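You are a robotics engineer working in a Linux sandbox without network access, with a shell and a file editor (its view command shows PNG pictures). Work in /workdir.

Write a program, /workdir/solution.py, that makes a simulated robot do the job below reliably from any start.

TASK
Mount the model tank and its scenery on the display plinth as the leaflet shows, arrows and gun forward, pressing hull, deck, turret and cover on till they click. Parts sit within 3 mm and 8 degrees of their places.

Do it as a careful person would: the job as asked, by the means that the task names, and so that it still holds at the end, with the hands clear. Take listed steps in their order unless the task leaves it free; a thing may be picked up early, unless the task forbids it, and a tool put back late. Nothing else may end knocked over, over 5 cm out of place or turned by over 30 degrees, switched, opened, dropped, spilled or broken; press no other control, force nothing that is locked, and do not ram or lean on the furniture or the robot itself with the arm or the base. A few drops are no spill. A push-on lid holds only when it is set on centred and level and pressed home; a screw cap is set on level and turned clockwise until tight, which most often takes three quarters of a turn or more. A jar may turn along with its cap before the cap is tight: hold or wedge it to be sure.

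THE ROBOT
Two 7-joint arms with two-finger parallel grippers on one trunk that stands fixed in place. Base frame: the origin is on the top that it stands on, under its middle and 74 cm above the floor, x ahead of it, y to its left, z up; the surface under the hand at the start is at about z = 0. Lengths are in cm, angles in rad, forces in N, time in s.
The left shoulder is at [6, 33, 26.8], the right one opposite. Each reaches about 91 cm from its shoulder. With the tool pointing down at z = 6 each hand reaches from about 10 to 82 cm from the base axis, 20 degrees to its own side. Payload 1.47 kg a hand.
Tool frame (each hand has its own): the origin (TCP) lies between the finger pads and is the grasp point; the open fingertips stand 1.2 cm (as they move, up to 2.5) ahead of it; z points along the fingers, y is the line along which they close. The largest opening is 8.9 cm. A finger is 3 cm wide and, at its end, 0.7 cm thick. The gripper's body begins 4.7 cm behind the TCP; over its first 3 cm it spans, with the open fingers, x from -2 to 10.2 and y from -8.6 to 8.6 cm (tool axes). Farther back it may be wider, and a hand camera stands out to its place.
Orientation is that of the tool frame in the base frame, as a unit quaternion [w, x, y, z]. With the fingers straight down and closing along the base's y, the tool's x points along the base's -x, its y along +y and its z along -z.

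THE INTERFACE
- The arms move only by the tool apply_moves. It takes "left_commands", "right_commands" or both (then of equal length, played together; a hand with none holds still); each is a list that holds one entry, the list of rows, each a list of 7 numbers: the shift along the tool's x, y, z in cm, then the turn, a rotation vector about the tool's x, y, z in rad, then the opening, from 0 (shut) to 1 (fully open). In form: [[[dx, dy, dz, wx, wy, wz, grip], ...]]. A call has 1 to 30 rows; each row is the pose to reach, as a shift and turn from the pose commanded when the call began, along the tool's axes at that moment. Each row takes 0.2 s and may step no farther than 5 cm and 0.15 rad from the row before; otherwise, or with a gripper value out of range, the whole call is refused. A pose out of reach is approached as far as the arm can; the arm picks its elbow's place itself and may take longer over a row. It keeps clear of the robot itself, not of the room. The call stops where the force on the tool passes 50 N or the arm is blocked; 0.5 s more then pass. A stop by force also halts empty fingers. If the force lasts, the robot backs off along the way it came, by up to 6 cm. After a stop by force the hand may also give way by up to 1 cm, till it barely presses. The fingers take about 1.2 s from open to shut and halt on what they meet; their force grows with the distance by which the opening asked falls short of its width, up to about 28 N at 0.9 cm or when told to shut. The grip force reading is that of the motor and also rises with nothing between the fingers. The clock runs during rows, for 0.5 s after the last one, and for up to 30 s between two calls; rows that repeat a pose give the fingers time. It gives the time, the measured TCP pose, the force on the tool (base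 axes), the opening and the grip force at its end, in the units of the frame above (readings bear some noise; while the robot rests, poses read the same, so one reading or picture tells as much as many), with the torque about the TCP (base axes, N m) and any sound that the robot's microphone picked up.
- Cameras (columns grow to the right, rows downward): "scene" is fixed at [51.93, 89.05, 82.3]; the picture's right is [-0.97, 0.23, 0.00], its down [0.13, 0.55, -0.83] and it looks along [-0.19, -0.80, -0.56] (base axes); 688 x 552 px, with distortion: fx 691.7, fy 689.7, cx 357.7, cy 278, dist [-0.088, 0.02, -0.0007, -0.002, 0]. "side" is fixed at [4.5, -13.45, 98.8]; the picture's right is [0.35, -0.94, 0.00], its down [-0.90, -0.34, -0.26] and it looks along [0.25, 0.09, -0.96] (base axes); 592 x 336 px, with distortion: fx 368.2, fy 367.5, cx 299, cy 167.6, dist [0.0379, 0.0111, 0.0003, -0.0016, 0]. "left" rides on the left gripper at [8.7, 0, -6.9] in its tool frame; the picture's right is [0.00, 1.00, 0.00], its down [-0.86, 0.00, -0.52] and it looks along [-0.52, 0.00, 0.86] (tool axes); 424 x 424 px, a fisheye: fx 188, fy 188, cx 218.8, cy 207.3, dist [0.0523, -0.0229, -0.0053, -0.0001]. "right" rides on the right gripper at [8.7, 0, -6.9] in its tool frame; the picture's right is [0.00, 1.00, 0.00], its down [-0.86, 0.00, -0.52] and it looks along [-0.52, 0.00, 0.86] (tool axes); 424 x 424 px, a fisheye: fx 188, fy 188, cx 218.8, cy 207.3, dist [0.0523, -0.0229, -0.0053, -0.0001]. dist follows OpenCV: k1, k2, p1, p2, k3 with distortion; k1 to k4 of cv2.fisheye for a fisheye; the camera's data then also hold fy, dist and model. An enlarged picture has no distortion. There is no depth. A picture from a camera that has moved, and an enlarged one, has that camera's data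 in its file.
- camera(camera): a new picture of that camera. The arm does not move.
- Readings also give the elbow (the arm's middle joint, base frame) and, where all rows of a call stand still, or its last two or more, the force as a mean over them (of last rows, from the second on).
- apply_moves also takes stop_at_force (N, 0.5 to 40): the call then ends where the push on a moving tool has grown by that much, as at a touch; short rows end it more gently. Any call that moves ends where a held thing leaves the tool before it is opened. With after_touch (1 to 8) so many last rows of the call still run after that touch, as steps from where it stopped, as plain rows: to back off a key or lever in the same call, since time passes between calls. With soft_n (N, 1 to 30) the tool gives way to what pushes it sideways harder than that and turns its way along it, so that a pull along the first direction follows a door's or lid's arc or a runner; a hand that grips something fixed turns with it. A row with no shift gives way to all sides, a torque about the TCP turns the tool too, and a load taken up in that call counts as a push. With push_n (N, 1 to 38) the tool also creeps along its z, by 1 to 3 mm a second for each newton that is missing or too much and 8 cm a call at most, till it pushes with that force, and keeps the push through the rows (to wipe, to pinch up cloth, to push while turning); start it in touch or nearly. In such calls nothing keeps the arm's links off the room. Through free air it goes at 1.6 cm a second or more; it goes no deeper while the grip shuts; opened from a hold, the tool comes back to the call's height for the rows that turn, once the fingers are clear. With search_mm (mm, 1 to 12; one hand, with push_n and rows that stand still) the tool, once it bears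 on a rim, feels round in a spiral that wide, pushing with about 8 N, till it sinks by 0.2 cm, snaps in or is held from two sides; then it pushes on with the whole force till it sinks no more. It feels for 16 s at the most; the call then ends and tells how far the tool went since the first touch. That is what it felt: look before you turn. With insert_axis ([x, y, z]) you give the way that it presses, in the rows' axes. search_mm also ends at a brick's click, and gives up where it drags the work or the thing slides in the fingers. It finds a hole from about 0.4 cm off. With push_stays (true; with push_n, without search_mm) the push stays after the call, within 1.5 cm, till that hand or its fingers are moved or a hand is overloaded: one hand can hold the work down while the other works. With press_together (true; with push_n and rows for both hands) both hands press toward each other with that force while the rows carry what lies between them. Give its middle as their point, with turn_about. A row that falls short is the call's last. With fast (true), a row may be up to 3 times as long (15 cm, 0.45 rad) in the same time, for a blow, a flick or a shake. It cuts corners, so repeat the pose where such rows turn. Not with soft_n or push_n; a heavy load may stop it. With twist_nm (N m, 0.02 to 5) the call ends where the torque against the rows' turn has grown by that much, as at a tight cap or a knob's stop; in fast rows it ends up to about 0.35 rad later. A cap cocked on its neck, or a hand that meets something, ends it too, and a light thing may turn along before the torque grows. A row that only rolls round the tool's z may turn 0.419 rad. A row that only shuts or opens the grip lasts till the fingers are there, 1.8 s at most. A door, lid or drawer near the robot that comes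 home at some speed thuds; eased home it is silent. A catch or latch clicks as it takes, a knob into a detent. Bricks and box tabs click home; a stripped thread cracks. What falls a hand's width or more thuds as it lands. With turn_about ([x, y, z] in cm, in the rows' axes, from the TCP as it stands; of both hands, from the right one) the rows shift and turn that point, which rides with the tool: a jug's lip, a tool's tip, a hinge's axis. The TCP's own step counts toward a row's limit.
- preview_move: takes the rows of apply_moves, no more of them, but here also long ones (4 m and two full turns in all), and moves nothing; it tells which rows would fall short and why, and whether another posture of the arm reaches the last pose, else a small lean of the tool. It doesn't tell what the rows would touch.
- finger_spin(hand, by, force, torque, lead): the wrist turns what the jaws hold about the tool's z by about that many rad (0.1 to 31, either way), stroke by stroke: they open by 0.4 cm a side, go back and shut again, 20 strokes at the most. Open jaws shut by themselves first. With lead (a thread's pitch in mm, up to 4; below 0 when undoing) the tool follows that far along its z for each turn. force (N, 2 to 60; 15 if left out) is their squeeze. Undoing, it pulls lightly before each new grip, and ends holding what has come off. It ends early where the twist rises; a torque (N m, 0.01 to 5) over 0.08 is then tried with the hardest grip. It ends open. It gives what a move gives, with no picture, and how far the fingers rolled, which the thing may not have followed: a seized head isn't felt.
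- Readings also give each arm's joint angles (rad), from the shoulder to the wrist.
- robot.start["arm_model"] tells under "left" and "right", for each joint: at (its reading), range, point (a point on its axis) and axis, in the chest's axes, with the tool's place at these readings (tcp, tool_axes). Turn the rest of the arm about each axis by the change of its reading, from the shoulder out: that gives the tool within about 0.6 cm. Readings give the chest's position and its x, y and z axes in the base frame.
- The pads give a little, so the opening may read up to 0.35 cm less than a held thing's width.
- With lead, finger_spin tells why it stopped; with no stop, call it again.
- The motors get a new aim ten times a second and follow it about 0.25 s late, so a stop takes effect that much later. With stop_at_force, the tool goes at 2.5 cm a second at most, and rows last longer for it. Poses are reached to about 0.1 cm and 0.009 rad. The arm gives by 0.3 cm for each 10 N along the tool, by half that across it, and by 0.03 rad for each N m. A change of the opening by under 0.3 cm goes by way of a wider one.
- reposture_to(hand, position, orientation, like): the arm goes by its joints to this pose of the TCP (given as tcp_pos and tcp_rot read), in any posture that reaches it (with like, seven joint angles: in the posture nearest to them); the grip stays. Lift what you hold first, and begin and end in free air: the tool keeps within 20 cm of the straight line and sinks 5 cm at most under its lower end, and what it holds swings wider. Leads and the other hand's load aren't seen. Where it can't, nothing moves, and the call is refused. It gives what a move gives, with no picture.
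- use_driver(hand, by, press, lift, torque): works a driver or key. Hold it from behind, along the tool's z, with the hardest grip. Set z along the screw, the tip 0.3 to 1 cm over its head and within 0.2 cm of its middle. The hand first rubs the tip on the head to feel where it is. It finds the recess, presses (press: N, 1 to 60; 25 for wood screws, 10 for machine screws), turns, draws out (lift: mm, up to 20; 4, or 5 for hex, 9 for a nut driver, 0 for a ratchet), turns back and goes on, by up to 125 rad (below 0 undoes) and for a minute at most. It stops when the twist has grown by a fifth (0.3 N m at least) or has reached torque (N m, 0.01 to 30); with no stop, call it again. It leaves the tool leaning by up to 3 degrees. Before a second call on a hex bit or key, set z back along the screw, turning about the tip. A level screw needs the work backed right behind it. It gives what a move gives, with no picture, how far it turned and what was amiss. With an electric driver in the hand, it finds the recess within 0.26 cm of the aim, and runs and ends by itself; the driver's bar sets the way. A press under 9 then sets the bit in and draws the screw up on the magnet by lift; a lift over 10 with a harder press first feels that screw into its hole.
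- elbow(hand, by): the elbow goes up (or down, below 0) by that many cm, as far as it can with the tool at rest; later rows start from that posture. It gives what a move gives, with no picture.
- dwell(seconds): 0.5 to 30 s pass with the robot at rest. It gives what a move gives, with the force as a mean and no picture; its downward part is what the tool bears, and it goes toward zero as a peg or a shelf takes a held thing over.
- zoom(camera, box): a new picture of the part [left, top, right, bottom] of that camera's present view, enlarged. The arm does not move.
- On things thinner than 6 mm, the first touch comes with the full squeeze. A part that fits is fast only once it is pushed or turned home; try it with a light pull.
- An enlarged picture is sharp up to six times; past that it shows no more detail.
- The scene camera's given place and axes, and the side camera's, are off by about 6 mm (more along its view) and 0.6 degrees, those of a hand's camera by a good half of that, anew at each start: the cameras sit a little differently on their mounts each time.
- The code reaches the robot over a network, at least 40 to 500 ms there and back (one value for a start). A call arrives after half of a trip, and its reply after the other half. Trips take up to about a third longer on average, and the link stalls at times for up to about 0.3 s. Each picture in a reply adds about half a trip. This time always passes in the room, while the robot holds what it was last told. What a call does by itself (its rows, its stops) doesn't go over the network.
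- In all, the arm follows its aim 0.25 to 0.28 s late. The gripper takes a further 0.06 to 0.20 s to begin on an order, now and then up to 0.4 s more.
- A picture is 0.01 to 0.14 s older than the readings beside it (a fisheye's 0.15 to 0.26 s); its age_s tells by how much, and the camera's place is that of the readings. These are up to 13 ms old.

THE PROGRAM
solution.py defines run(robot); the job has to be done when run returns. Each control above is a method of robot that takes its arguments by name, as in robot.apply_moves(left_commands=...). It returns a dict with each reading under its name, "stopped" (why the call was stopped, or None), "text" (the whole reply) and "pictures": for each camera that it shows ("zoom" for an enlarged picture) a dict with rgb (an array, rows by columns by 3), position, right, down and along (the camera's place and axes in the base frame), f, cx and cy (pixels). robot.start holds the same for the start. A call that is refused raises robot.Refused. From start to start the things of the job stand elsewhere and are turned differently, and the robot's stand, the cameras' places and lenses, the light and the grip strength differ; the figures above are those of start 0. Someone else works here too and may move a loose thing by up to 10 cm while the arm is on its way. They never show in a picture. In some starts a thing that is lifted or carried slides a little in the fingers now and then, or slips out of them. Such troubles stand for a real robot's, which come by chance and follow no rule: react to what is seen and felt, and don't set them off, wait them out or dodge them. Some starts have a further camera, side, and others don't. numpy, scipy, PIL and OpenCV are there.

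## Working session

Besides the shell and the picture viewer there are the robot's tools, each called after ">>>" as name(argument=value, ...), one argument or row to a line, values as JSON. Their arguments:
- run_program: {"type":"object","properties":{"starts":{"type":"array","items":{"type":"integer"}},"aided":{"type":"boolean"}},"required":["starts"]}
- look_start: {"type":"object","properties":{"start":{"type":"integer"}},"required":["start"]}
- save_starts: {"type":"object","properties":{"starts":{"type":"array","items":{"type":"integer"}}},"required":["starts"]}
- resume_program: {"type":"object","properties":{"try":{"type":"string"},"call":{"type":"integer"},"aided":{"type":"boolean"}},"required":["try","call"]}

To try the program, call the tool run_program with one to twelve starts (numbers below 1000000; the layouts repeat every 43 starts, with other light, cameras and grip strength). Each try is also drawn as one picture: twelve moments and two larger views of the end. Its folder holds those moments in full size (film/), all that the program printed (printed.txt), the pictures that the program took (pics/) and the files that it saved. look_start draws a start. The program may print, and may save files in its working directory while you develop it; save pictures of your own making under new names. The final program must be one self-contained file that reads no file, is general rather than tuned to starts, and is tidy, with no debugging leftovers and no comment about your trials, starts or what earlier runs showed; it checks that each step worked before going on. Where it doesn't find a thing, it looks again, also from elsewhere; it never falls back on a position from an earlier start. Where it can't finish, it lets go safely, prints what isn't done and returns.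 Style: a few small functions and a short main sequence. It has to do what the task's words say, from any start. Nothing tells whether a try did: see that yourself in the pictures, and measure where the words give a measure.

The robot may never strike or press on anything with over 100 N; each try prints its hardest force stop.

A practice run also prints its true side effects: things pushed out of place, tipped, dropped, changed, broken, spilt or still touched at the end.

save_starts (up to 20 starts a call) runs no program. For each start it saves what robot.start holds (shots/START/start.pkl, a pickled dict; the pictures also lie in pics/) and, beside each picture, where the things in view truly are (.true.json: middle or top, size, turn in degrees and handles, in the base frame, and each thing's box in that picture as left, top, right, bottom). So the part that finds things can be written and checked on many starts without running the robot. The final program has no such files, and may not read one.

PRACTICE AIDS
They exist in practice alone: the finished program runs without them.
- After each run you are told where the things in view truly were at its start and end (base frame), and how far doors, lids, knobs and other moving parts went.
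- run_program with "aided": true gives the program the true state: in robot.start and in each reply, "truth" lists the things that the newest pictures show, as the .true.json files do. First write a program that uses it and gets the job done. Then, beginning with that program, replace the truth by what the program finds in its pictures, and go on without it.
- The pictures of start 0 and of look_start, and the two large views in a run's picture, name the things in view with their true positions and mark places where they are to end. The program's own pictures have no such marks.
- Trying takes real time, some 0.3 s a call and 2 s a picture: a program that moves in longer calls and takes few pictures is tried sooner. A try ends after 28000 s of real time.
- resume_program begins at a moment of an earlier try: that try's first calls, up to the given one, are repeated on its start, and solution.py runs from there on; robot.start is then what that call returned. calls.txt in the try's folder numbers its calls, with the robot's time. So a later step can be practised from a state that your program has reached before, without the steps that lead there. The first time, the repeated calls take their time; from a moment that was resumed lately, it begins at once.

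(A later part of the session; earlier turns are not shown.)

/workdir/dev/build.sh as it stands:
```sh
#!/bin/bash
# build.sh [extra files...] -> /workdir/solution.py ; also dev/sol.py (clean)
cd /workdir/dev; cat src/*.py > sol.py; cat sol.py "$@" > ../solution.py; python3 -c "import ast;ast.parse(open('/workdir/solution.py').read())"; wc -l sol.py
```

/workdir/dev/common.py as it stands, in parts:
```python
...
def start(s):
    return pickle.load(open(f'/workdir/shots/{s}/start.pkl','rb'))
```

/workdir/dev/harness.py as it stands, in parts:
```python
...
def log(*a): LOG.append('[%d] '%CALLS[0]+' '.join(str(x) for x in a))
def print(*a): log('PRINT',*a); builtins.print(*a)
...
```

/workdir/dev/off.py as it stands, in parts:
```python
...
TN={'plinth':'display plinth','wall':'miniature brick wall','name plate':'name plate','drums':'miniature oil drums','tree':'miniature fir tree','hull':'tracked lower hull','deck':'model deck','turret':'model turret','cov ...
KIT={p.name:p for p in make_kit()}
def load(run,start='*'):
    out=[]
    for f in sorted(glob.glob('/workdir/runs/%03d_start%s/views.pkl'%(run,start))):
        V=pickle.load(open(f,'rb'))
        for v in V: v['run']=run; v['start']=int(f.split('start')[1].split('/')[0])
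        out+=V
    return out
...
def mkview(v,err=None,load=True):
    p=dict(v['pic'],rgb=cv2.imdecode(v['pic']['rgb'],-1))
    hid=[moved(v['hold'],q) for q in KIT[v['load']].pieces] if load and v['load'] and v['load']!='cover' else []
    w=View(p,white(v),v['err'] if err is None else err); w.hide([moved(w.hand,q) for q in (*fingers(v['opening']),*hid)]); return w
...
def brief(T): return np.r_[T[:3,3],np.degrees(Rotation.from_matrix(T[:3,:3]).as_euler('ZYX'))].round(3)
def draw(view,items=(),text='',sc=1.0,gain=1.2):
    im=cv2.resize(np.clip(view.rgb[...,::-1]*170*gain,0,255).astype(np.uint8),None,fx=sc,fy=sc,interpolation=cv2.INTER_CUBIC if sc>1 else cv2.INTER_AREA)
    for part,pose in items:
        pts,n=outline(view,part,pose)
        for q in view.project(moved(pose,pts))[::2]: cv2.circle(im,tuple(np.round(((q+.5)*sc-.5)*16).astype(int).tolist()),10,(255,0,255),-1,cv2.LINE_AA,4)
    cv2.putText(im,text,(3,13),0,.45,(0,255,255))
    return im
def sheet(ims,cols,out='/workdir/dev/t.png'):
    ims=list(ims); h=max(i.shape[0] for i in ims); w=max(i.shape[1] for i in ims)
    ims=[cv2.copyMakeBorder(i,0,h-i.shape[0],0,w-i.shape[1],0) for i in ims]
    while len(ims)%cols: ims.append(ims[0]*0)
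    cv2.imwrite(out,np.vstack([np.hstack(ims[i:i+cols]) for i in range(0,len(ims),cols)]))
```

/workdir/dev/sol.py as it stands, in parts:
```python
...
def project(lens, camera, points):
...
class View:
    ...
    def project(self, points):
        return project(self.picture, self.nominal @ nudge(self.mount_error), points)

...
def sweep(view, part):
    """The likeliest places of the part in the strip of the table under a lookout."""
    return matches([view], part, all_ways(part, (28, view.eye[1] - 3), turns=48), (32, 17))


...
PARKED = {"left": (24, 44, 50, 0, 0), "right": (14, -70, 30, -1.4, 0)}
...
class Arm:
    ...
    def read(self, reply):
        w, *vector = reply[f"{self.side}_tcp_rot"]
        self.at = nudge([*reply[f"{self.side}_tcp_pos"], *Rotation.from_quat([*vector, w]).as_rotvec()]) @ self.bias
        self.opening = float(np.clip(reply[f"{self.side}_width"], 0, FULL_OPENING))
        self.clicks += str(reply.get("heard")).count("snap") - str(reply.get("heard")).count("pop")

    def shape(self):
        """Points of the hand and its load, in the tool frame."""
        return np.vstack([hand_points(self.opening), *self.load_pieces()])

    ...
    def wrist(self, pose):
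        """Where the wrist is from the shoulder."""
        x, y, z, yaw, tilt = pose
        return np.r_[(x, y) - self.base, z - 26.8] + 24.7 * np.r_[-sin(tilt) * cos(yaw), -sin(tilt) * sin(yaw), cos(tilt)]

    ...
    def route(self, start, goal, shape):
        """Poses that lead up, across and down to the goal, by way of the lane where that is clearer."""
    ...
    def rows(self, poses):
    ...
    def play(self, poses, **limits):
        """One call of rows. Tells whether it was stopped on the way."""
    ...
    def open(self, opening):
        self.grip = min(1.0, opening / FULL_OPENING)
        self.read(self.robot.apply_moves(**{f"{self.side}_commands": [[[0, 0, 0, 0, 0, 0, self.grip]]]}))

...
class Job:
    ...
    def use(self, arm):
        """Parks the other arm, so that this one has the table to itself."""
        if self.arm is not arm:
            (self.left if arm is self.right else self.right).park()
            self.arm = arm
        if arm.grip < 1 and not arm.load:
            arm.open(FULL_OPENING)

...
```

```bash
cd /workdir/runs; sed -n '/===== hull/,/===== turret/p' 030_start46/log.txt | grep -v 'MOVED mini\|MOVED name\|wiggle' | sed 's/  */ /g' | cut -c1-230 | head -48; grep -n 'preview\|choose' 030_start46/log.txt | cut -c1-220 | head -12
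```

```text
[169] ===== hull t 413.9
[172] preview left_ left hand would fall short: row 7, 8, 9, 10, 11, 12, 13, 14, 15, 16, 17, 18 (row 7: the arm would meet the other arm; short by 1.7 cm and 0.035 rad; a
[172] preview left_ left hand would fall short: row 7, 8, 9, 10, 11, 12, 13 (row 7: the arm would meet the other arm; short by 4.9 cm and 0.087 rad; another posture of th
[172] preview left_ left hand would fall short: row 7, 8, 9, 10, 11, 12, 13, 14 (row 7: the arm would meet the other arm; short by 0.8 cm and 0.017 rad; another posture o
[172] preview left_ left hand would fall short: row 7, 8, 9, 10, 11, 12, 13, 14, 15, 16, 17, 18 (row 7: the arm would meet the other arm; short by 0.6 cm and 0.017 rad; a
[172] preview left_ left hand would fall short: row 7, 8, 9, 10, 11, 12, 13, 14, 15, 16, 17, 18 (row 7: the arm would meet the other arm; short by 0.5 cm and 0.017 rad; n
[174] preview right right hand would fall short: row 9 (row 9: the arm would meet the robot's body; short by 1.1 cm and 0.0 rad; another posture of the arm reaches the la
[175] preview left_ left hand would fall short: row 7, 8, 9, 10, 11, 12, 13, 14, 15, 18 (row 7: the arm would meet the other arm; short by 1.0 cm and 0.017 rad; no clear 
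[176] choose 9 ('right', [20.25, -29.38, 3.24, 1.4, -0.21], [18.7, -10.6, 5.04, -2.2, -0.21], np.float64(3.3))
[179] measure hull 0.94 fit moved 0.07 ('err', [-0.11, 0.07, 0.0, 0.44])
[183] measure hull 0.93 fit moved 0.03 ('err', [0.04, 0.09, 0.0, 0.46])
[186] picked w 4.09
[187] right [ 26.36 -16.75 10.53] F [0.5, 0.2, 0.1] w 4.09 stopped in row 20 (right hand): the arm was blocked (forearm on someth 
[187] PRINT Trying again: the right arm was stopped on its way.
[191] touch -0.02 [0.4, -0.1, 0.3] 0 ('off', [-14.25, -12.31, -1.8, -156.0], 'tilt', 0)
[193] put_down [ 20.26 -29.34 0. -101.54 0. 0. ] ([20.2, -29.2, 0.9], -102.0, 0, [0.0, 1.8])
[200] inspect hull [ 20. -29.] 0.91 ('err', [0.1, 0.09, 0.0, 2.0])
[201] preview left_ left hand would fall short: row 9 (row 9: the arm would meet the robot's body; short by 1.8 cm and 0.0 rad; another posture of the arm reaches the las
[201] preview left_ left hand would fall short: row 9 (row 9: the arm would meet the robot's body; short by 1.8 cm and 0.0 rad; another posture of the arm reaches the las
[201] choose 9 ('left', [20.25, -29.4, 3.24, -1.75, 0.21], [18.7, -10.6, 5.04, 0.94, 0.21], np.float64(2.7))
[204] measure hull 0.93 fit moved 0.04 ('err', [0.01, 0.1, 0.0, 0.36])
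[208] measure hull 0.94 fit moved 0.12 ('err', [0.13, 0.11, 0.0, 0.36])
[211] picked w 4.1
[213] measure plinth 0.70 fit moved 0.13 ('err', [0.08, -0.16, 0.0, -0.42])
[214] SLID hull [-0.15 -0.25 -0.04 0. ] hand tilt 0.21 z 10.6 tilt 0
[216] touch 0.21 [0.4, 0.2, -0.4] 0 ('off', [-0.27, -0.01, 0.2, 0.0], 'tilt', 0)
[217] MOVED display plinth [18.1, -11.2, 1.2] 54.0 -> [18.0, -11.5, 1.2] 53.0 0
[218] touch 0.01 [0.0, 0.0, 1.2] 1 ('off', [0.01, -0.04, 0.0, 1.0], 'tilt', 0)
[221] DONE hull ('off', [0.01, -0.04, 0.0, 0.0], 'tilt', 0)
[221] ===== deck t 564.6
[222] choose 9 ('right', [32.87, -13.72, 2.87, 2.09, 0.0], [18.79, -10.54, 6.14, 0.94, 0.0], np.float64(0.8))
[225] measure deck 0.97 fit moved 0.14 ('err', [0.01, -0.04, 0.0, -0.18])
[229] measure deck 0.95 fit moved 0.09 ('err', [-0.02, -0.04, 0.0, -0.05])
[232] picked w 3.97
[233] SLID deck [-0.04 -0.05 0.32 3. ] hand tilt 0.00 z 10.2 tilt 3
[234] measure plinth 0.70 fit moved 0.08 ('err', [0.0, -0.16, 0.0, 0.66])
[237] touch 0.54 [-0.6, -0.7, 0.8] 0 ('off', [-0.07, -0.05, 0.03, 0.0], 'tilt', 2)
[238] MOVED display plinth [18.0, -11.4, 1.2] 54.0 -> [18.0, -11.6, 1.2] 54.0 0
[239] touch 0.50 [0.0, -0.3, 0.9] 0 ('off', [-0.05, 0.09, 0.03, 0.0], 'tilt', 2)
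[240] MOVED display plinth [18.0, -11.6, 1.2] 54.0 -> [18.2, -11.5, 1.2] 54.0 0
[240] MOVED tracked lower hull [18.4, -10.9, 2.7] 54.0 -> [18.7, -10.8, 2.7] 54.0 0
[241] touch 0.52 [1.2, -1.3, 0.3] 0 ('off', [-0.05, 0.09, 0.03, 0.0], 'tilt', 2)
[244] measure plinth 0.70 fit moved 0.13 ('err', [-0.06, -0.09, 0.0, 0.18])
[247] touch 0.73 [-1.1, -0.3, 0.3] 0 ('off', [-0.07, -0.05, 0.23, 0.0], 'tilt', 2)
[248] MOVED tracked lower hull [18.7, -10.8, 2.7] 54.0 -> [18.7, -11.0, 2.7] 54.0 0
[249] touch 0.48 [0.2, -0.5, 1.1] 0 ('off', [-0.07, -0.05, 0.03, 0.0], 'tilt', 2)
[251] touch 0.50 [0.8, -0.1, 1.4] 0 ('off', [-0.05, 0.07, 0.03, -0.0], 'tilt', 3)
[254] measure plinth 0.72 fit moved 0.08 ('err', [-0.06, -0.04, 0.0, -0.07])
12:[60] choose 9 ('right', [40.2, -36.88, 3.48, -2.97, -0.21], [12.48, -16.3, 4.78, 0.96, -0.21], np.float64(3.3))
24:[98] choose 9 ('left', [35.83, 14.11, 3.21, -1.13, 0.0], [15.44, -17.95, 4.51, -2.21, 0.0], np.float64(2.1))
37:[123] choose 9 ('right', [36.33, -30.71, 3.23, 1.13, 0.0], [24.06, -5.53, 4.53, 0.94, 0.0], np.float64(0.9))
49:[147] choose 9 ('right', [34.21, -4.03, 3.2, 0.61, 0.0], [21.87, -4.03, 4.5, 2.51, 0.0], np.float64(1.6))
60:[172] preview left_ left hand would fall short: row 7, 8, 9, 10, 11, 12, 13, 14, 15, 16, 17, 18 (row 7: the arm would meet the other arm; short by 1.7 cm and 0.035 rad; a
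61:[172] preview left_ left hand would fall short: row 7, 8, 9, 10, 11, 12, 13 (row 7: the arm would meet the other arm; short by 4.9 cm and 0.087 rad; another posture of th
62:[172] preview left_ left hand would fall short: row 7, 8, 9, 10, 11, 12, 13, 14 (row 7: the arm would meet the other arm; short by 0.8 cm and 0.017 rad; another posture o
63:[172] preview left_ left hand would fall short: row 7, 8, 9, 10, 11, 12, 13, 14, 15, 16, 17, 18 (row 7: the arm would meet the other arm; short by 0.6 cm and 0.017 rad; a
64:[172] preview left_ left hand would fall short: row 7, 8, 9, 10, 11, 12, 13, 14, 15, 16, 17, 18 (row 7: the arm would meet the other arm; short by 0.5 cm and 0.017 rad; n
65:[174] preview right right hand would fall short: row 9 (row 9: the arm would meet the robot's body; short by 1.1 cm and 0.0 rad; another posture of the arm reaches the la
66:[175] preview left_ left hand would fall short: row 7, 8, 9, 10, 11, 12, 13, 14, 15, 18 (row 7: the arm would meet the other arm; short by 1.0 cm and 0.017 rad; no clear 
67:[176] choose 9 ('right', [20.25, -29.38, 3.24, 1.4, -0.21], [18.7, -10.6, 5.04, -2.2, -0.21], np.float64(3.3))
```

View /workdir/runs/030_start46/film.png

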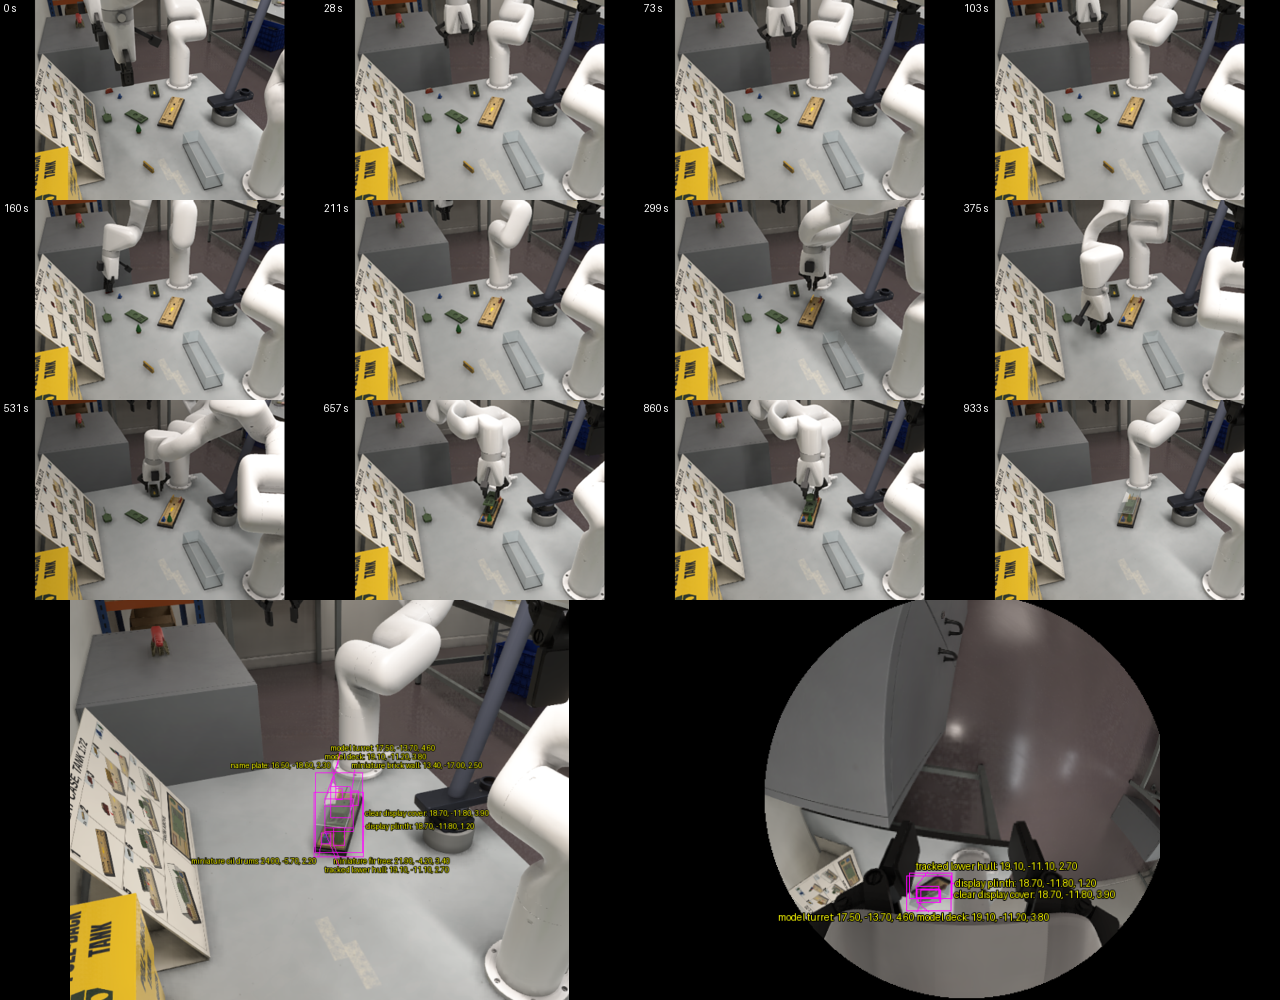

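```bash
cd /workdir/dev; cat > cn.py <<'EOF'
import sys
L=[l.split() for l in open('/workdir/runs/%03d_start%s/calls.txt'%(int(sys.argv[1]),sys.argv[2])) if l[0].isdigit()]
M=[l for l in L if l[3]!='preview_move']
for n in sys.argv[3:]: print(n,' '.join(M[int(n)-1]))
EOF
python3 cn.py 30 46 187
cat > x4.py <<'EOF'

def _run(robot):
    log(robot.start['text'][:1200])
    for c in ('scene','side'):
        try: cv2.imwrite('my_%s.png'%c,robot.camera(camera=c)['pictures'][c]['rgb'][...,::-1])
        except Exception as e: log(e)
EOF
./build.sh harness.py x4.py; ls ../runs/030_start46; cat am.py | head -40
```

```text
187 199 469.8 s apply_moves
981 sol.py
calls.txt
film
film.png
log.txt
pics
printed.txt
solution.py
views.pkl
ARM_MODEL={'left': {'at': [0.68312, -0.24487, -0.24644, 2.18096, -0.06353, 1.19922, -2.67472], 'range': [[-3.05433, 3.05433], [-2.02458, 2.05949], [-3.05433, 3.05433], [-0.05236, 3.15905], [-3.05433, 3.05433], [-1.65806, 3.10669], [-3.05433, 3.05433]], 'point': [[6.0, 33.0, 0.0], [6.0, 33.0, 0.0], [0.49, 37.48, 28.43], [5.13, 35.36, 29.66], [36.36, 20.17, 24.43], [36.36, 20.17, 24.43], [43.14, 16.75, 14.73]], 'axis': [[0.0, 0.0, -1.0], [0.6312, 0.7756, 0.0], [0.1881, -0.1531, -0.9702], [0.4286, 0.9016, -0.0592], [-0.832, 0.4193, 0.3632], [0.4501, 0.893, 0.0], [0.0, 0.0, 1.0]], 'slides': [False, False, False, False, False, False, False], 'tcp': [43.14, 16.75, -0.25], 'tool_axes': [[-1.0, 0.0001, 0.0], [0.0001, 1.0, 0.0], [0.0, 0.0, -1.0]]}, 'right': {'at': [0.84352, -0.36408, -0.21415, 2.14257, -0.07732, 1.35612, -2.48203], 'range': [[-3.05433, 3.05433], [-2.02458, 2.05949], [-3.05433, 3.05433], [-0.05236, 3.15905], [-3.05433, 3.05433], [-1.65806, 3.10669], [-3.05433, 3.05433]], 'point': [[6.0, -33.0, 0.0], [6.0, -33.0, 0.0], [-0.94, -40.8, 27.38], [3.08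, -37.96, 29.21], [31.2, -16.92, 29.46], [31.2, -16.92, 29.46], [37.2, -12.26, 19.76]], 'axis': [[0.0, 0.0, 1.0], [-0.747, 0.6648, 0.0], [-0.2368, -0.2661, 0.9344], [-0.5979, 0.798, 0.0757], [0.7721, 0.5987, -0.213], [-0.6128, 0.7903, 0.0002], [0.0, 0.0002, -1.0]], 'slides': [False, False, False, False, False, False, False], 'tcp': [37.2, -12.25, 4.79], 'tool_axes': [[-1.0, 0.0, 0.0], [0.0, 1.0, 0.0002], [0.0, 0.0002, -1.0]]}}
```

>>> resume_program(
  try="030_start46",
  call=199,
)

```text
start 46: the program ran to its end; ended at 471 s after 2 calls; force stops 0; side effects: dc hull is still touched; picture: runs/035_start46/film.png
truly, at the start (base frame, cm): display plinth middle [18.0, -11.3, 1.2], turned 54.0 degrees; miniature brick wall middle [40.2, -36.6, 1.2], turned 9.0 degrees; name plate middle [35.9, 14.4, 1.0], turned 114.0 degrees; miniature fir tree middle [34.3, -3.7, 2.1], turned 149.0 degrees; miniature oil drums middle [36.3, -30.4, 0.9], turned 63.0 degrees; tracked lower hull middle [20.2, -29.2, 0.9], turned -102.0 degrees; model deck middle [32.9, -13.5, 0.5], turned 120.0 degrees; model turret middle [44.3, -18.9, 0.7], turned 92.0 degrees; clear display cover middle [19.4, 18.0, 2.9], turned 86.0 degrees; display case leaflet middle [58.3, -7.1, 13.3], turned -92.0 degrees; toy tank carton middle [62.0, 29.1, 15.0], turned -92.0 degrees; toy tank carton middle [62.0, 29.5, 5.0], turned -89.0 degrees
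truly, at the end (base frame, cm): display plinth middle [18.1, -11.2, 1.2], turned 54.0 degrees; miniature brick wall middle [12.5, -16.0, 2.5], turned -127.0 degrees; name plate middle [15.4, -17.8, 2.3], turned 54.0 degrees; miniature fir tree middle [21.9, -3.9, 3.4], turned -101.0 degrees; miniature oil drums middle [23.9, -5.6, 2.2], turned 53.0 degrees; tracked lower hull middle [26.3, -16.8, 8.2], turned 6.0 degrees; model deck middle [32.9, -13.5, 0.5], turned 120.0 degrees; model turret middle [44.3, -18.9, 0.7], turned 92.0 degrees; clear display cover middle [19.4, 18.0, 2.9], turned 86.0 degrees; display case leaflet middle [58.3, -7.1, 13.3], turned -92.0 degrees
```

```bash
cd /workdir/runs; cat 035*/log.txt | cut -c1-400; ls 035*
```

```text
[0] time_s: 469.8
left_tcp_pos: [24.13, 43.87, 49.97]
left_tcp_rot: [-0.001, 1.0, -0.003, -0.001]
left_force: [-0.7, -0.1, -0.4]
left_torque: [0.0, -0.03, -0.05]
left_width: 8.88
left_finger_force: 0.1
left_joint angles: [-0.942, -0.693, 0.173, 1.796, 0.12, 2.026, -0.761]
left_elbow: [-2.11, 20.32, 52.79]
right_tcp_pos: [26.35, -16.75, 10.51]
right_tcp_rot: [0.104, -0.054, 0.993, -0.005]
right_force: [1.1, 0.1, -0.1]
right_torque: [-0.01, 0.03, -0.07]
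right_width: 4.08
right_finger_force: 27.8
right_joint angles: [1.902, -1.536, -1.148, 2.934, -1.358, 1.646, -1.552]
right_elbow: [19.96, -59.1, 29.99]
right joints allow a turn about the tool's z of: [5.934, -1.571]
the right forearm leant on something, up to 57 N
chest position: [0.01, -0.0, 26.79]
chest axes: [[1.0, 0.0, 0.0], [0.0, 1.0, 0.0], [0.0, 0.0, 1.0]]
hardest press of base, trunk or arm so far: 57 N
stops so far: 1
stopped in row 20 (right hand): the arm was blocked (forearm on something outside); the commanded pose is now the measured one
[2] END real 2 cpu 0 pics 0
calls.txt
film
film.png
log.txt
my_scene.png
my_side.png
pics
printed.txt
solution.py
views.pkl
```

View /workdir/runs/035_start46/my_scene.png

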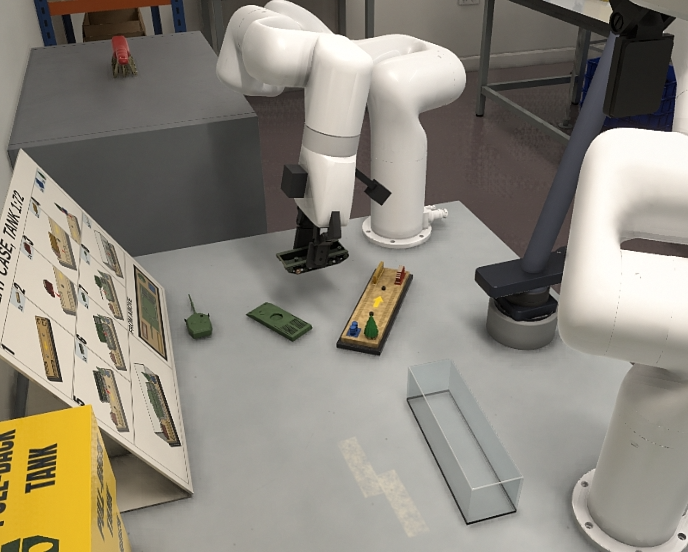

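```bash
cd /workdir; ls shots | wc -l; ls shots/3 shots/3/pics; python3 - <<'EOF'
import cv2,glob,numpy as np
ims=[]
for s in range(43):
    f=glob.glob('/workdir/shots/%d/pics/*scene.png'%s)
    im=cv2.imread(f[0])[:330] if f else np.zeros((330,688,3),np.uint8)
    im=cv2.resize(im,(258,124),interpolation=cv2.INTER_AREA); cv2.putText(im,str(s),(3,15),0,.55,(0,255,255),2); ims.append(im)
while len(ims)%6: ims.append(ims[0]*0)
cv2.imwrite('dev/t.png',np.vstack([np.hstack(ims[i:i+6]) for i in range(0,len(ims),6)]))
EOF
```

```text
43
shots/3:
pics
start.pkl

shots/3/pics:
000_left.json
000_left.png
000_left.true.json
000_right.json
000_right.png
000_right.true.json
000_scene.json
000_scene.png
000_scene.true.json
000_side.json
000_side.png
000_side.true.json
```

View /workdir/dev/t.png

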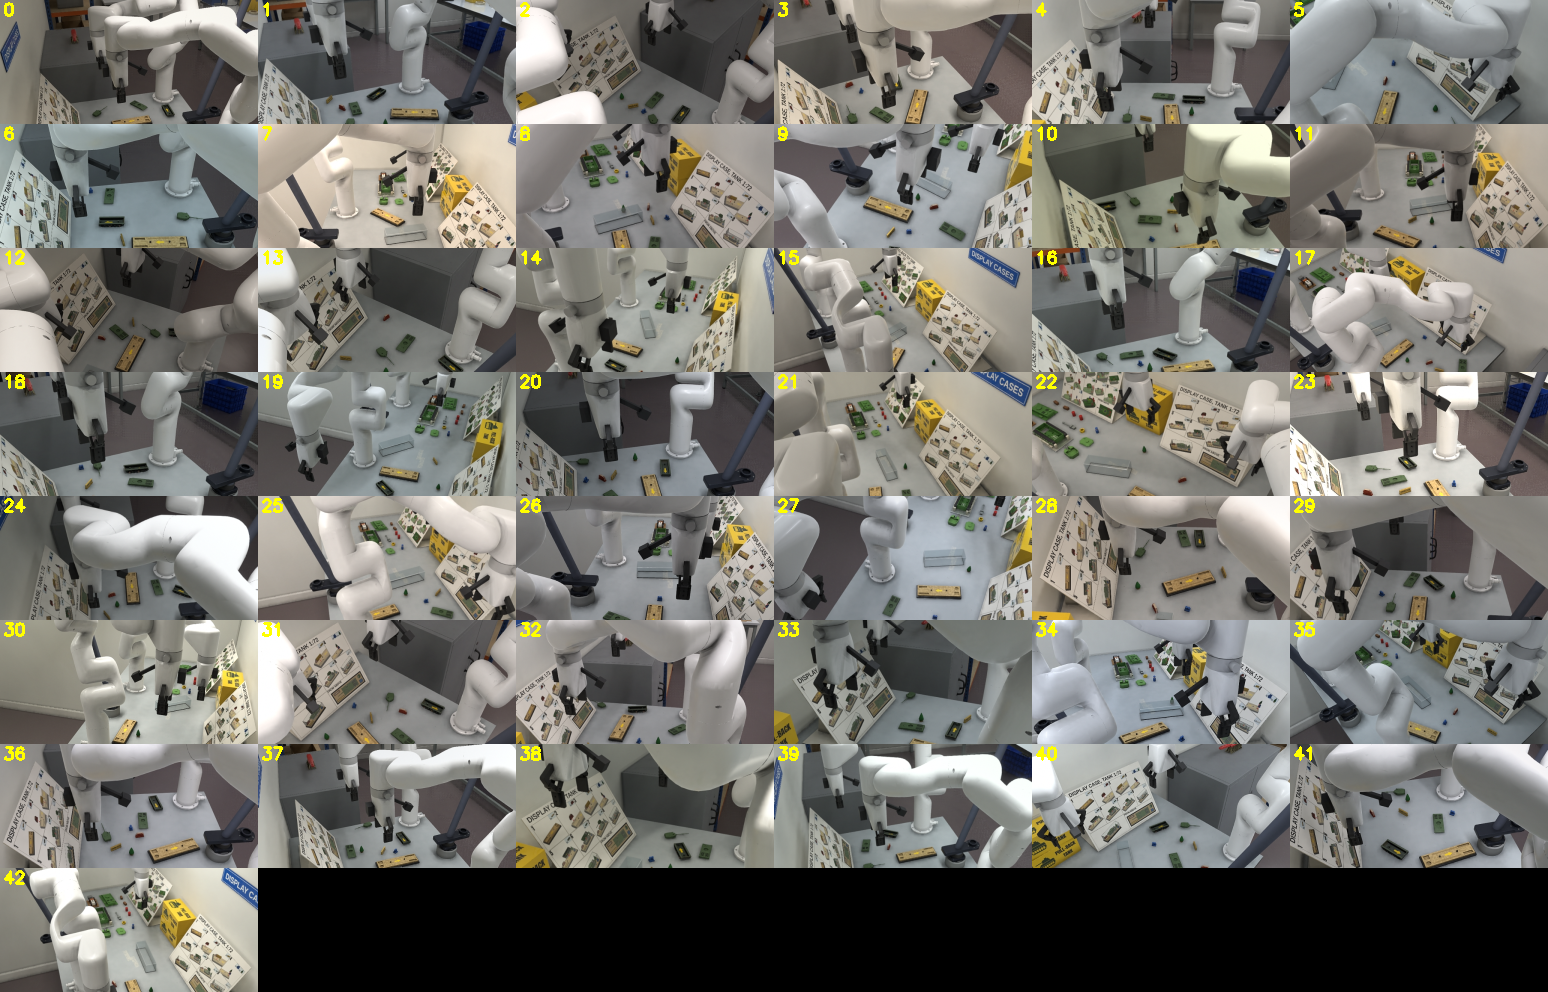

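```bash
cd /workdir/dev; python3 - <<'EOF'
from off import *
V=load(30,46)
ims=[]
for v in V[:3]:
    w=mkview(v); im=draw(w,sc=1.25,gain=1.4); print(w.eye,w.hand[:3,3])
    ims.append(im)
sheet(ims,3)
EOF
cat ../runs/030_start46/pics/000_scene.json
```

```text
[ 26.91 -59.95  33.84] [ 26.943 -68.625  26.926]
[ 26.95 -38.28  33.98] [ 26.923 -46.934  27.04 ]
[ 27.03 -15.88  34.04] [ 26.997 -24.569  27.143]
{"position": [48.33, 65.63, 60.65], "right": [-0.947, 0.3213, 0.0], "down": [0.1764, 0.5198, -0.8359], "along": [-0.2686, -0.7916, -0.5489], "f": 675.2, "cx": 357.7, "cy": 278.0, "fy": 673.2, "dist": [-0.088, 0.02, -0.0007, -0.002, 0], "model": "radial", "age_s": 0.028}
```

View /workdir/dev/t.png

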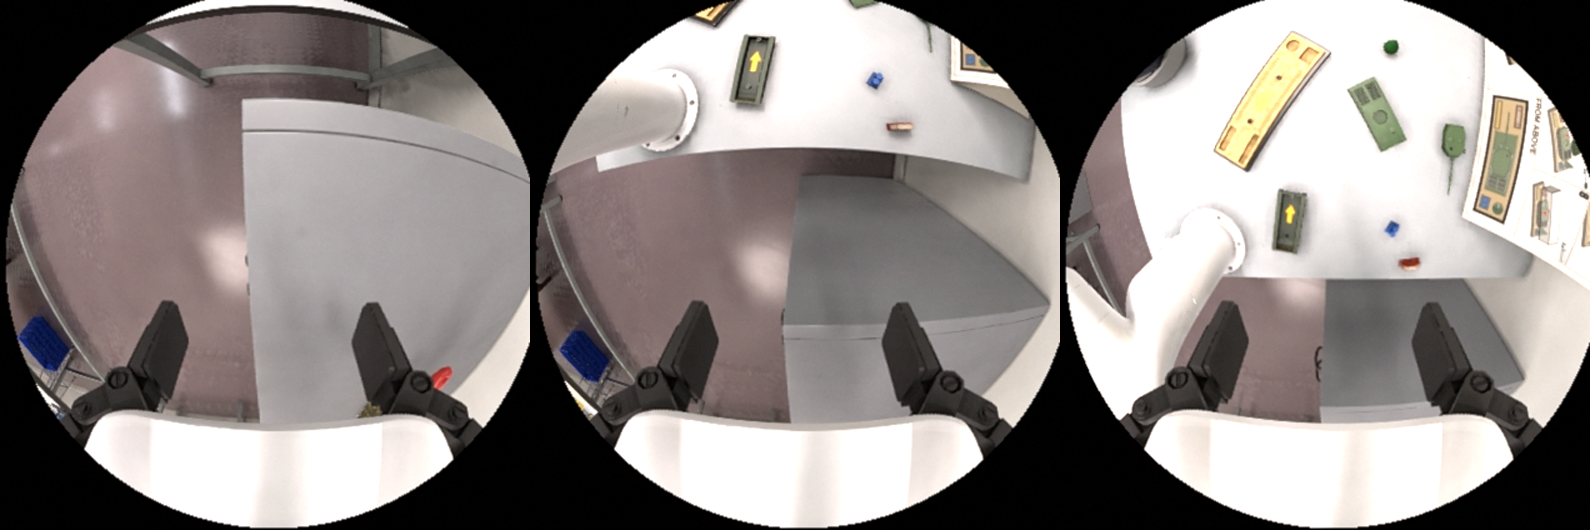

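```bash
cd /workdir/dev; python3 - <<'EOF'
from off import *
import json
V=load(30,46); W=[mkview(v) for v in V[:2]]
px=np.array([(243,100),(255,322)])/1.25
r=least_squares(lambda p:np.concatenate([w.project(p[None])[0]-q for w,q in zip(W,px)]),[25,-60,20]); print(r.x,r.fun)
for s in range(43):
    T={}
    for f in glob.glob('/workdir/shots/%d/pics/*.true.json'%s):
        d=json.load(open(f)); d=d if isinstance(d,list) else d.get('things',d)
        for t in d: T[t['name']]=t
    ys=[T[n]['centre'][1] for n in TN.values() if n in T]
    g=lambda n:T[n]['centre'][:2] if n in T else None
    print(s,'leaf',g('display case leaflet'),T.get('display case leaflet',{}).get('yaw'),'pl',g(TN['plinth']),'y',min(ys),max(ys),len(ys),end=' | ' if s%2==0 else '\n')
EOF
```

```text
[ 24.953 -57.634  15.472] [ 0.638 -0.004 -0.992  0.062]
0 leaf [64.4, -8.6] -89.0 pl [29.6, -13.4] y -27.9 11.4 9 | 1 leaf [62.4, -10.9] -92.0 pl [15.2, -11.3] y -36.4 21.3 9
2 leaf [64.7, -13.3] -90.0 pl [19.4, -0.6] y -22.7 21.2 9 | 3 leaf [58.3, -7.1] -92.0 pl [18.0, -11.3] y -36.6 18.0 9
4 leaf [64.4, -6.5] -90.0 pl [28.6, -8.7] y -26.7 19.9 9 | 5 leaf [64.0, -12.9] -92.0 pl [30.7, -9.5] y -32.3 22.0 9
6 leaf [63.2, -9.6] -90.0 pl [21.7, -1.9] y -36.5 19.8 9 | 7 leaf [63.8, -5.4] -91.0 pl [28.7, 26.8] y -25.1 26.8 9
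8 leaf [64.2, -9.9] -91.0 pl [27.2, -6.6] y -34.0 16.3 9 | 9 leaf [64.2, -8.3] -92.0 pl [17.6, -6.8] y -27.2 12.4 9
10 leaf [63.0, -5.1] -89.0 pl [29.1, 2.0] y -34.0 18.6 9 | 11 leaf [62.8, -7.1] -90.0 pl [21.3, -3.7] y -36.5 17.5 9
12 leaf [63.6, -30.5] -92.0 pl [32.5, -25.9] y -46.6 2.6 9 | 13 leaf [58.6, -6.3] -88.0 pl [18.8, 2.3] y -32.5 17.6 9
14 leaf [64.7, -14.7] -90.0 pl [21.5, -11.1] y -44.1 10.2 9 | 15 leaf None None pl [27.2, -30.2] y -64.5 -11.6 9
16 leaf [62.5, -7.0] -91.0 pl [17.9, -11.0] y -30.2 10.5 9 | 17 leaf [64.7, -26.9] -90.0 pl [30.7, -21.1] y -51.9 -1.2 9
18 leaf [63.6, -14.0] -91.0 pl [29.2, -6.4] y -40.5 9.9 9 | 19 leaf None None pl [27.6, -37.1] y -71.2 -17.5 9
20 leaf [62.3, -7.0] -89.0 pl [24.4, -7.6] y -33.8 8.9 9 | 21 leaf [63.6, -26.8] -89.0 pl [21.9, -31.7] y -52.6 -9.0 9
22 leaf [64.6, -7.4] -91.0 pl [27.4, -3.2] y -32.2 23.0 9 | 23 leaf [63.9, -12.5] -90.0 pl [20.8, -3.7] y -30.2 18.1 9
24 leaf [54.0, -5.5] -89.0 pl [24.5, -22.4] y -33.2 20.9 9 | 25 leaf [63.5, -15.1] -90.0 pl [15.1, -17.3] y -39.7 2.8 9
26 leaf [62.3, -5.5] -89.0 pl [30.4, -12.3] y -30.1 22.0 9 | 27 leaf None None pl [34.9, -33.0] y -63.6 -14.8 9
28 leaf [63.6, -9.6] -90.0 pl [26.3, -7.4] y -32.3 18.7 9 | 29 leaf [64.5, -16.9] -91.0 pl [30.6, -10.9] y -32.9 12.6 9
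30 leaf [59.3, -17.9] -91.0 pl [12.8, -16.0] y -45.1 13.9 9 | 31 leaf [63.0, -4.9] -90.0 pl [32.0, -0.3] y -31.5 18.3 9
32 leaf [64.7, -9.8] -90.0 pl [37.7, -16.8] y -37.4 17.6 9 | 33 leaf [59.5, -11.0] -92.0 pl [21.9, -2.0] y -33.6 18.6 9
34 leaf [64.4, -6.6] -91.0 pl [28.6, -2.8] y -30.8 17.8 9 | 35 leaf [63.9, -27.5] -90.0 pl [20.7, -25.8] y -55.3 -6.9 9
36 leaf [64.2, -8.5] -90.0 pl [17.4, -2.4] y -31.5 19.3 9 | 37 leaf [60.6, -11.0] -91.0 pl [26.1, -1.0] y -36.5 16.3 9
38 leaf [63.6, -10.3] -92.0 pl [25.5, -1.1] y -36.4 0.8 9 | 39 leaf [58.4, -8.1] -92.0 pl [16.7, -10.7] y -31.9 17.9 9
40 leaf [63.9, -7.5] -90.0 pl [26.5, 23.1] y -31.9 23.1 9 | 41 leaf [57.7, -14.8] -91.0 pl [17.2, 1.5] y -37.8 17.5 9
42 leaf None None pl [28.2, -47.6] y -66.2 -24.4 9 | 
```

```bash
cd /workdir/dev; cat > x4.py <<'EOF'

def _run(robot):
    job=Job(robot); arm=job.right; job.use(arm)
    A=np.array([20.25,-29.38,10.5,1.4,-.21]); B=np.array([18.7,-10.6,10.5,-2.2,-.21]); C=np.array([34.2,-4,10.5,.6,0]); D=np.array([21.9,-4,10.5,2.5,0])
    def go(goal,fix,n=6):
        poses=[arm.pose]
        for g in arm.route(arm.pose,goal,arm.shape()):
            ch=g-poses[-1]; c=int(max(norm(ch[:3])/4,norm(ch[3:])/.13))+1; poses.extend(np.linspace(poses[-1],g,c+1)[1:])
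        o=[]
        for i in range(1,len(poses),n):
            try: arm.play(poses[i:i+n])
            except Setback as e: o.append(str(e))
            z=robot.last['right_elbow'][2]; s='%.0f(r%.0f)'%(z,norm(arm.wrist(arm.pose)[:2]))
            if fix and z<46:
                r=robot.elbow(hand='right',by=20); arm.read(r); s+='>%.0f'%r['right_elbow'][2]
                if not TAG[0]: TAG[0]='x'; log([l for l in r['text'].split('\n') if not l.startswith(('left','chest'))])
            o.append(s)
        log(goal,fix,' '.join(o),robot.last['right_joint angles'])
    log(robot.preview_move(**arm.rows([C]))['text'])
    for fix in (0,1):
        for g in (C,D,np.array(PARKED['right'],float),A,B,A,C): go(g,fix)
EOF
./build.sh harness.py x4.py
```

```text
981 sol.py
```

>>> run_program(
  starts=[19],
)

```text
start 19: the program ran to its end; ended at 126 s after 73 calls; force stops 0; side effects: none; picture: runs/036_start19/film.png
truly, at the start (base frame, cm): display plinth middle [27.6, -37.1, 1.2], turned 6.0 degrees; miniature brick wall middle [49.4, -64.9, 1.2], turned -64.0 degrees; name plate middle [42.8, -21.0, 1.0], turned -51.0 degrees; miniature fir tree middle [48.8, -39.9, 2.1], turned -156.0 degrees; miniature oil drums middle [44.2, -63.3, 0.9], turned 57.0 degrees; tracked lower hull middle [24.1, -49.2, 0.9], turned -33.0 degrees; model deck middle [17.1, -62.8, 0.5], turned -6.0 degrees; model turret middle [34.2, -71.2, 0.7], turned -32.0 degrees; clear display cover middle [19.1, -17.5, 2.9], turned -135.0 degrees; turret roof middle [36.5, 5.1, 0.8], turned -84.0 degrees; commander figure middle [45.0, 6.0, 1.7], turned -90.0 degrees; toy tank carton middle [67.0, -10.9, 15.0], turned -92.0 degrees; toy turret middle [27.0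, 5.1, 1.0], turned -95.0 degrees; toy tank carton middle [67.0, -10.5, 5.0], turned -89.0 degrees; toy tank chassis middle [28.5, 22.5, 3.0], turned -90.0 degrees; toy tank leaflet middle [63.9, 25.5, 13.3], turned -90.0 degrees
truly, at the end (base frame, cm): display plinth middle [27.6, -37.1, 1.2], turned 6.0 degrees; miniature brick wall middle [49.4, -64.9, 1.2], turned -64.0 degrees; name plate middle [42.8, -21.0, 1.0], turned -51.0 degrees; miniature fir tree middle [48.8, -39.9, 2.1], turned -156.0 degrees; miniature oil drums middle [44.2, -63.3, 0.9], turned 57.0 degrees; tracked lower hull middle [24.1, -49.2, 0.9], turned -33.0 degrees; model deck middle [17.1, -62.8, 0.5], turned -6.0 degrees; model turret middle [34.2, -71.2, 0.7], turned -32.0 degrees; clear display cover middle [19.1, -17.5, 2.9], turned -135.0 degrees; turret roof middle [36.5, 5.1, 0.8], turned -84.0 degrees; toy turret middle [27.0, 5.1, 1.0], turned -95.0 degrees; commander figure middle [45.0, 6.0, 1.7], turned -90.0 degrees; toy tank chassis middle [28.5, 22.5, 3.0], turned -90.0 degrees; toy tank carton middle [67.0, -10.9, 15.0], turned -92.0 degrees; toy tank carton middle [67.0, -10.5, 5.0], turned -89.0 degrees; toy tank leaflet middle [63.9, 25.5, 13.3], turned -90.0 degrees
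```

```bash
cd /workdir/runs; cat 036*/log.txt | sed 's/  */ /g' | cut -c1-700
```

```text
[2] preview right right hand would fall short: row 1 (row 1: the arm would meet the robot's body; short by 47.4 cm and 1.571 rad; another posture of the arm reaches the
[2] right hand would fall short: row 1 (row 1: the arm would meet the robot's body; short by 47.4 cm and 1.571 rad; another posture of the arm reaches the last pose)
[8] [34.2 -4. 10.5 0.6 0. ] 0 54(r30) 50(r24) 50(r25) 52(r30) 56(r39) 56(r40) [0.042, -0.023, 0.757, 2.449, 0.026, 0.714, 0.183]
[12] [21.9 -4. 10.5 2.5 0. ] 0 56(r38) 56(r36) 56(r33) 56(r33) [0.466, -0.318, 0.628, 2.698, 0.281, 0.723, -1.644]
[19] [ 14. -70. 30. -1.4 0. ] 0 52(r30) 49(r24) 49(r24) 50(r24) 52(r27) 56(r36) 56(r38) [-1.129, -0.347, -0.192, 2.178, -0.07, 1.304, 0.108]
[24] [ 20.25 -29.38 10.5 1.4 -0.21] 0 56(r33) 55(r32) 50(r24) 42(r18) 43(r17) [0.195, -1.168, 0.435, 3.15, 0.227, 1.243, -1.133]
[29] [ 18.7 -10.6 10.5 -2.2 -0.21] 0 48(r21) 54(r25) 52(r22) 51(r21) 52(r21) [1.108, -0.777, -0.059, 3.117, -0.119, 0.595, -2.93]
[34] [ 20.25 -29.38 10.5 1.4 -0.21] 0 52(r21) 54(r24) 51(r22) 45(r18) 43(r17) [0.227, -1.168, 0.389, 3.161, 0.185, 1.239, -1.107]
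[37] [34.2 -4. 10.5 0.6 0. ] 0 53(r27) 56(r39) 56(r40) [-0.237, -0.033, 1.042, 2.452, 0.037, 0.707, 0.175]
[39] [34.2 -4. 10.5 0.6 0. ] 1 56(r40) 56(r40) [-0.237, -0.035, 1.04, 2.452, 0.037, 0.709, 0.173]
[43] [21.9 -4. 10.5 2.5 0. ] 1 56(r38) 56(r36) 56(r33) 56(r33) [0.351, -0.347, 0.752, 2.695, 0.349, 0.735, -1.693]
[50] [ 14. -70. 30. -1.4 0. ] 1 52(r30) 48(r24) 49(r24) 50(r24) 52(r27) 56(r36) 56(r38) [-1.244, -0.342, -0.093, 2.176, -0.035, 1.306, 0.077]
[55] ['time_s: 99.5', 'right_tcp_pos: [21.08, -31.15, 24.0]', 'right_tcp_rot: [0.061, 0.798, 0.595, -0.08]', 'right_force: [-0.4, 1.1, -0.6]', 'right_torque: [-0.02, 0.02, 0.0]', 'right_width: 8.87', 'right_finger_force: 0.1', 'right_joint angles: [0.108, -1.169, 0.18, 2.787, -0.016, 1.606, -1.11]', 'right_elbow: [-18.71, -34.77, 43.3]', 'right hand out of reach, approached as far as the arm can: row 1']
[57] [ 20.25 -29.38 10.5 1.4 -0.21] 1 55(r33) 54(r32) 50(r24) 42(r18)>43 43(r17)>44 [0.321, -1.145, 0.244, 3.163, 0.056, 1.23, -1.009]
[62] [ 18.7 -10.6 10.5 -2.2 -0.21] 1 49(r21) 54(r25) 52(r22) 51(r21) 51(r21) [1.134, -0.782, -0.105, 3.119, -0.183, 0.595, -2.887]
[69] [ 20.25 -29.38 10.5 1.4 -0.21] 1 52(r21) 54(r24) 51(r22) 45(r18)>46 44(r17)>44 [0.485, -1.124, 0.016, 3.161, -0.159, 1.237, -0.846]
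[72] [34.2 -4. 10.5 0.6 0. ] 1 55(r27) 56(r39) 56(r40) [0.517, -0.017, 0.284, 2.454, 0.0, 0.703, 0.201]
[72] END real 53 cpu 0 pics 0
```

```bash
cd /workdir/dev; sed 's/  */ /g' ../runs/030_start62/log.txt | cut -c1-170 | head -42; python3 - <<'EOF'
from off import *
V=load(30,62); ims=[]
for v in V[:5]:
    w=mkview(v); r=list(islice(sweep(w,KIT['wall']),4)); print([(round(float(l),2),brief(p)[[0,1,3]].round().tolist()) for l,p in r])
    ims.append(draw(w,sc=1.2))
sheet(ims,3)
EOF
```

```text
[17] inspect wall [57. 31.] 0.68 LOW ('err', [-82.59, 50.36, 0.0, 84.0])
[21] inspect cover [ 18. -17.] 0.71 ('err', [0.34, -0.58, 0.0, 180.0])
[25] inspect name plate [ 42. -21.] 0.93 ('err', [-0.45, -0.02, 0.0, -179.0])
[29] inspect plinth [ 27. -37.] 0.93 ('err', [-0.57, 0.33, 0.0, -1.0])
[33] inspect tree [ 48. -39.] 0.96 ('err', [0.17, -0.42, 0.0, 166.0])
[37] inspect hull [ 24. -49.] 0.93 ('err', [-0.59, -0.1, 0.0, -2.0])
[41] inspect deck [ 16. -62.] 0.97 ('err', [-0.62, 0.09, 0.0, 1.0])
[45] inspect drums [ 44. -63.] 0.96 ('err', [0.02, 0.46, 0.0, -2.0])
[49] inspect turret [ 36. -72.] 0.95 ('err', [-0.53, 0.07, 0.0, 2.0])
[49] ===== wall t 125.5
[55] inspect wall [57. 31.] 0.68 LOW ('err', [-82.6, 50.28, 0.0, 84.0])
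[59] inspect wall [59. 39.] 0.71 LOW ('err', [-89.84, 54.55, 0.0, 89.0])
[63] inspect wall [48. 36.] 0.86 ('err', [-91.06, 43.38, 0.0, 164.0])
[63] choose 9 None
[66] left [ 22.79 -23.56 24.04] F [1.2, -0.5, -0.2] w 8.88 None ['SHORT']
[66] PRINT Trying again: the left arm fell short.
[76] inspect wall [47. 20.] 0.78 LOW ([47.77, 21.22, 0.0, 85.0], 'lying', ([49.4, -64.9, 1.2], -64.0, 0, [0.0, 2.3]))
[80] inspect wall [47. 26.] 0.82 ([47.73, 27.31, 0.0, 85.0], 'lying', ([49.4, -64.9, 1.2], -64.0, 0, [0.0, 2.3]))
[80] choose 9 None
[92] calibrated right [ 0.458 0.208 0.403 0.001 -0.002 0.005] ('err', [-0.1, 0.0, 0.0, -0.05])
[92] choose 40 ('right', [47.73, 27.31, 2.93, 1.48, 0.38], [33.73, -56.02, 2.93, 1.57, 0.38], np.float64(6.1))
[95] measure wall 0.76 fit moved 0.25 ([47.79, 26.45, 0.0, 92.03], 'lying', ([49.4, -64.9, 1.2], -64.0, 0, [0.0, 2.3]))
[99] measure wall 0.77 fit moved 0.30 ([47.86, 26.31, 0.0, 100.91], 'lying', ([49.4, -64.9, 1.2], -64.0, 0, [0.0, 2.3]))
[102] right [47.62 26.55 2.94] F [2.7, 3.5, -2.2] w 1.83 stopped in row 4 (right hand): the force on the tool passed its limit 
[102] SLID wall [-0.36 -0.22 1.05 0. ] hand tilt 0.37 z 2.9 tilt 0
[102] picked w 1.83
[103] right [47.61 26.56 2.95] F [0.5, 0.7, 0.3] w 1.83 stopped in row 3 (right hand): the force on the tool passed its limit 
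[103] SLID wall [-0.25 0.09 0.61 0. ] hand tilt 0.36 z 2.9 tilt 0
[103] PRINT Trying again: the right arm was stopped on its way.
[104] right [47.6 26.58 2.98] F [-1.6, -0.9, 0.0] w 1.83 stopped in row 4 (right hand): the force on the tool passed its limit 
[104] SLID wall [-0.39 0.13 0.99 0. ] hand tilt 0.35 z 3.0 tilt 0
[105] right [47.61 26.56 3.03] F [-1.4, 0.2, -1.2] w 1.83 stopped in row 3 (right hand): the force on the tool passed its limit 
[105] SLID wall [-0.08 -0.01 0.3 0. ] hand tilt 0.35 z 3.0 tilt 0
[105] PRINT Trying again: the right arm was stopped on its way.
[106] right [47.61 26.54 3.11] F [2.0, 3.0, -8.3] w 1.83 stopped in row 4 (right hand): the force on the tool passed its limit 
[106] SLID wall [-0.53 -0.24 1.83 0. ] hand tilt 0.33 z 3.1 tilt 0
[107] right [47.61 26.52 3.16] F [1.9, 0.4, -1.3] w 1.83 stopped in row 3 (right hand): the force on the tool passed its limit 
[107] SLID wall [-0.22 0.46 0.5 0. ] hand tilt 0.32 z 3.2 tilt 0
[107] PRINT Trying again: the right arm was stopped on its way.
[108] right [47.62 26.51 3.22] F [-11.3, -16.3, 13.3] w 1.83 stopped in row 4 (right hand): the force on the tool passed its limit 
[108] SLID wall [-0.29 -0.06 1.02 0. ] hand tilt 0.31 z 3.2 tilt 0
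[109] right [47.62 26.51 3.25] F [0.1, 0.8, -0.5] w 1.83 stopped in row 3 (right hand): the force on the tool passed its limit 
[(0.74, [49.0, -65.0, 112.0]), (0.51, [60.0, -50.0, 142.0]), (0.48, [26.0, -80.0, 172.0]), (0.43, [54.0, -67.0, 90.0])]
[(0.58, [59.0, -35.0, 135.0]), (0.48, [20.0, -36.0, 8.0]), (0.46, [59.0, -44.0, 105.0]), (0.45, [57.0, -52.0, 165.0])]
[(0.59, [59.0, -36.0, 120.0]), (0.52, [42.0, -21.0, 128.0]), (0.47, [35.0, -33.0, 8.0]), (0.43, [19.0, -35.0, 15.0])]
[(0.57, [47.0, 20.0, 38.0]), (0.49, [60.0, 7.0, 0.0]), (0.32, [-4.0, 2.0, 0.0]), (0.31, [24.0, 16.0, 98.0])]
[(0.79, [58.0, 31.0, 30.0]), (0.72, [59.0, 39.0, 15.0]), (0.66, [49.0, 35.0, 82.0]), (0.61, [25.0, 39.0, 172.0])]
```

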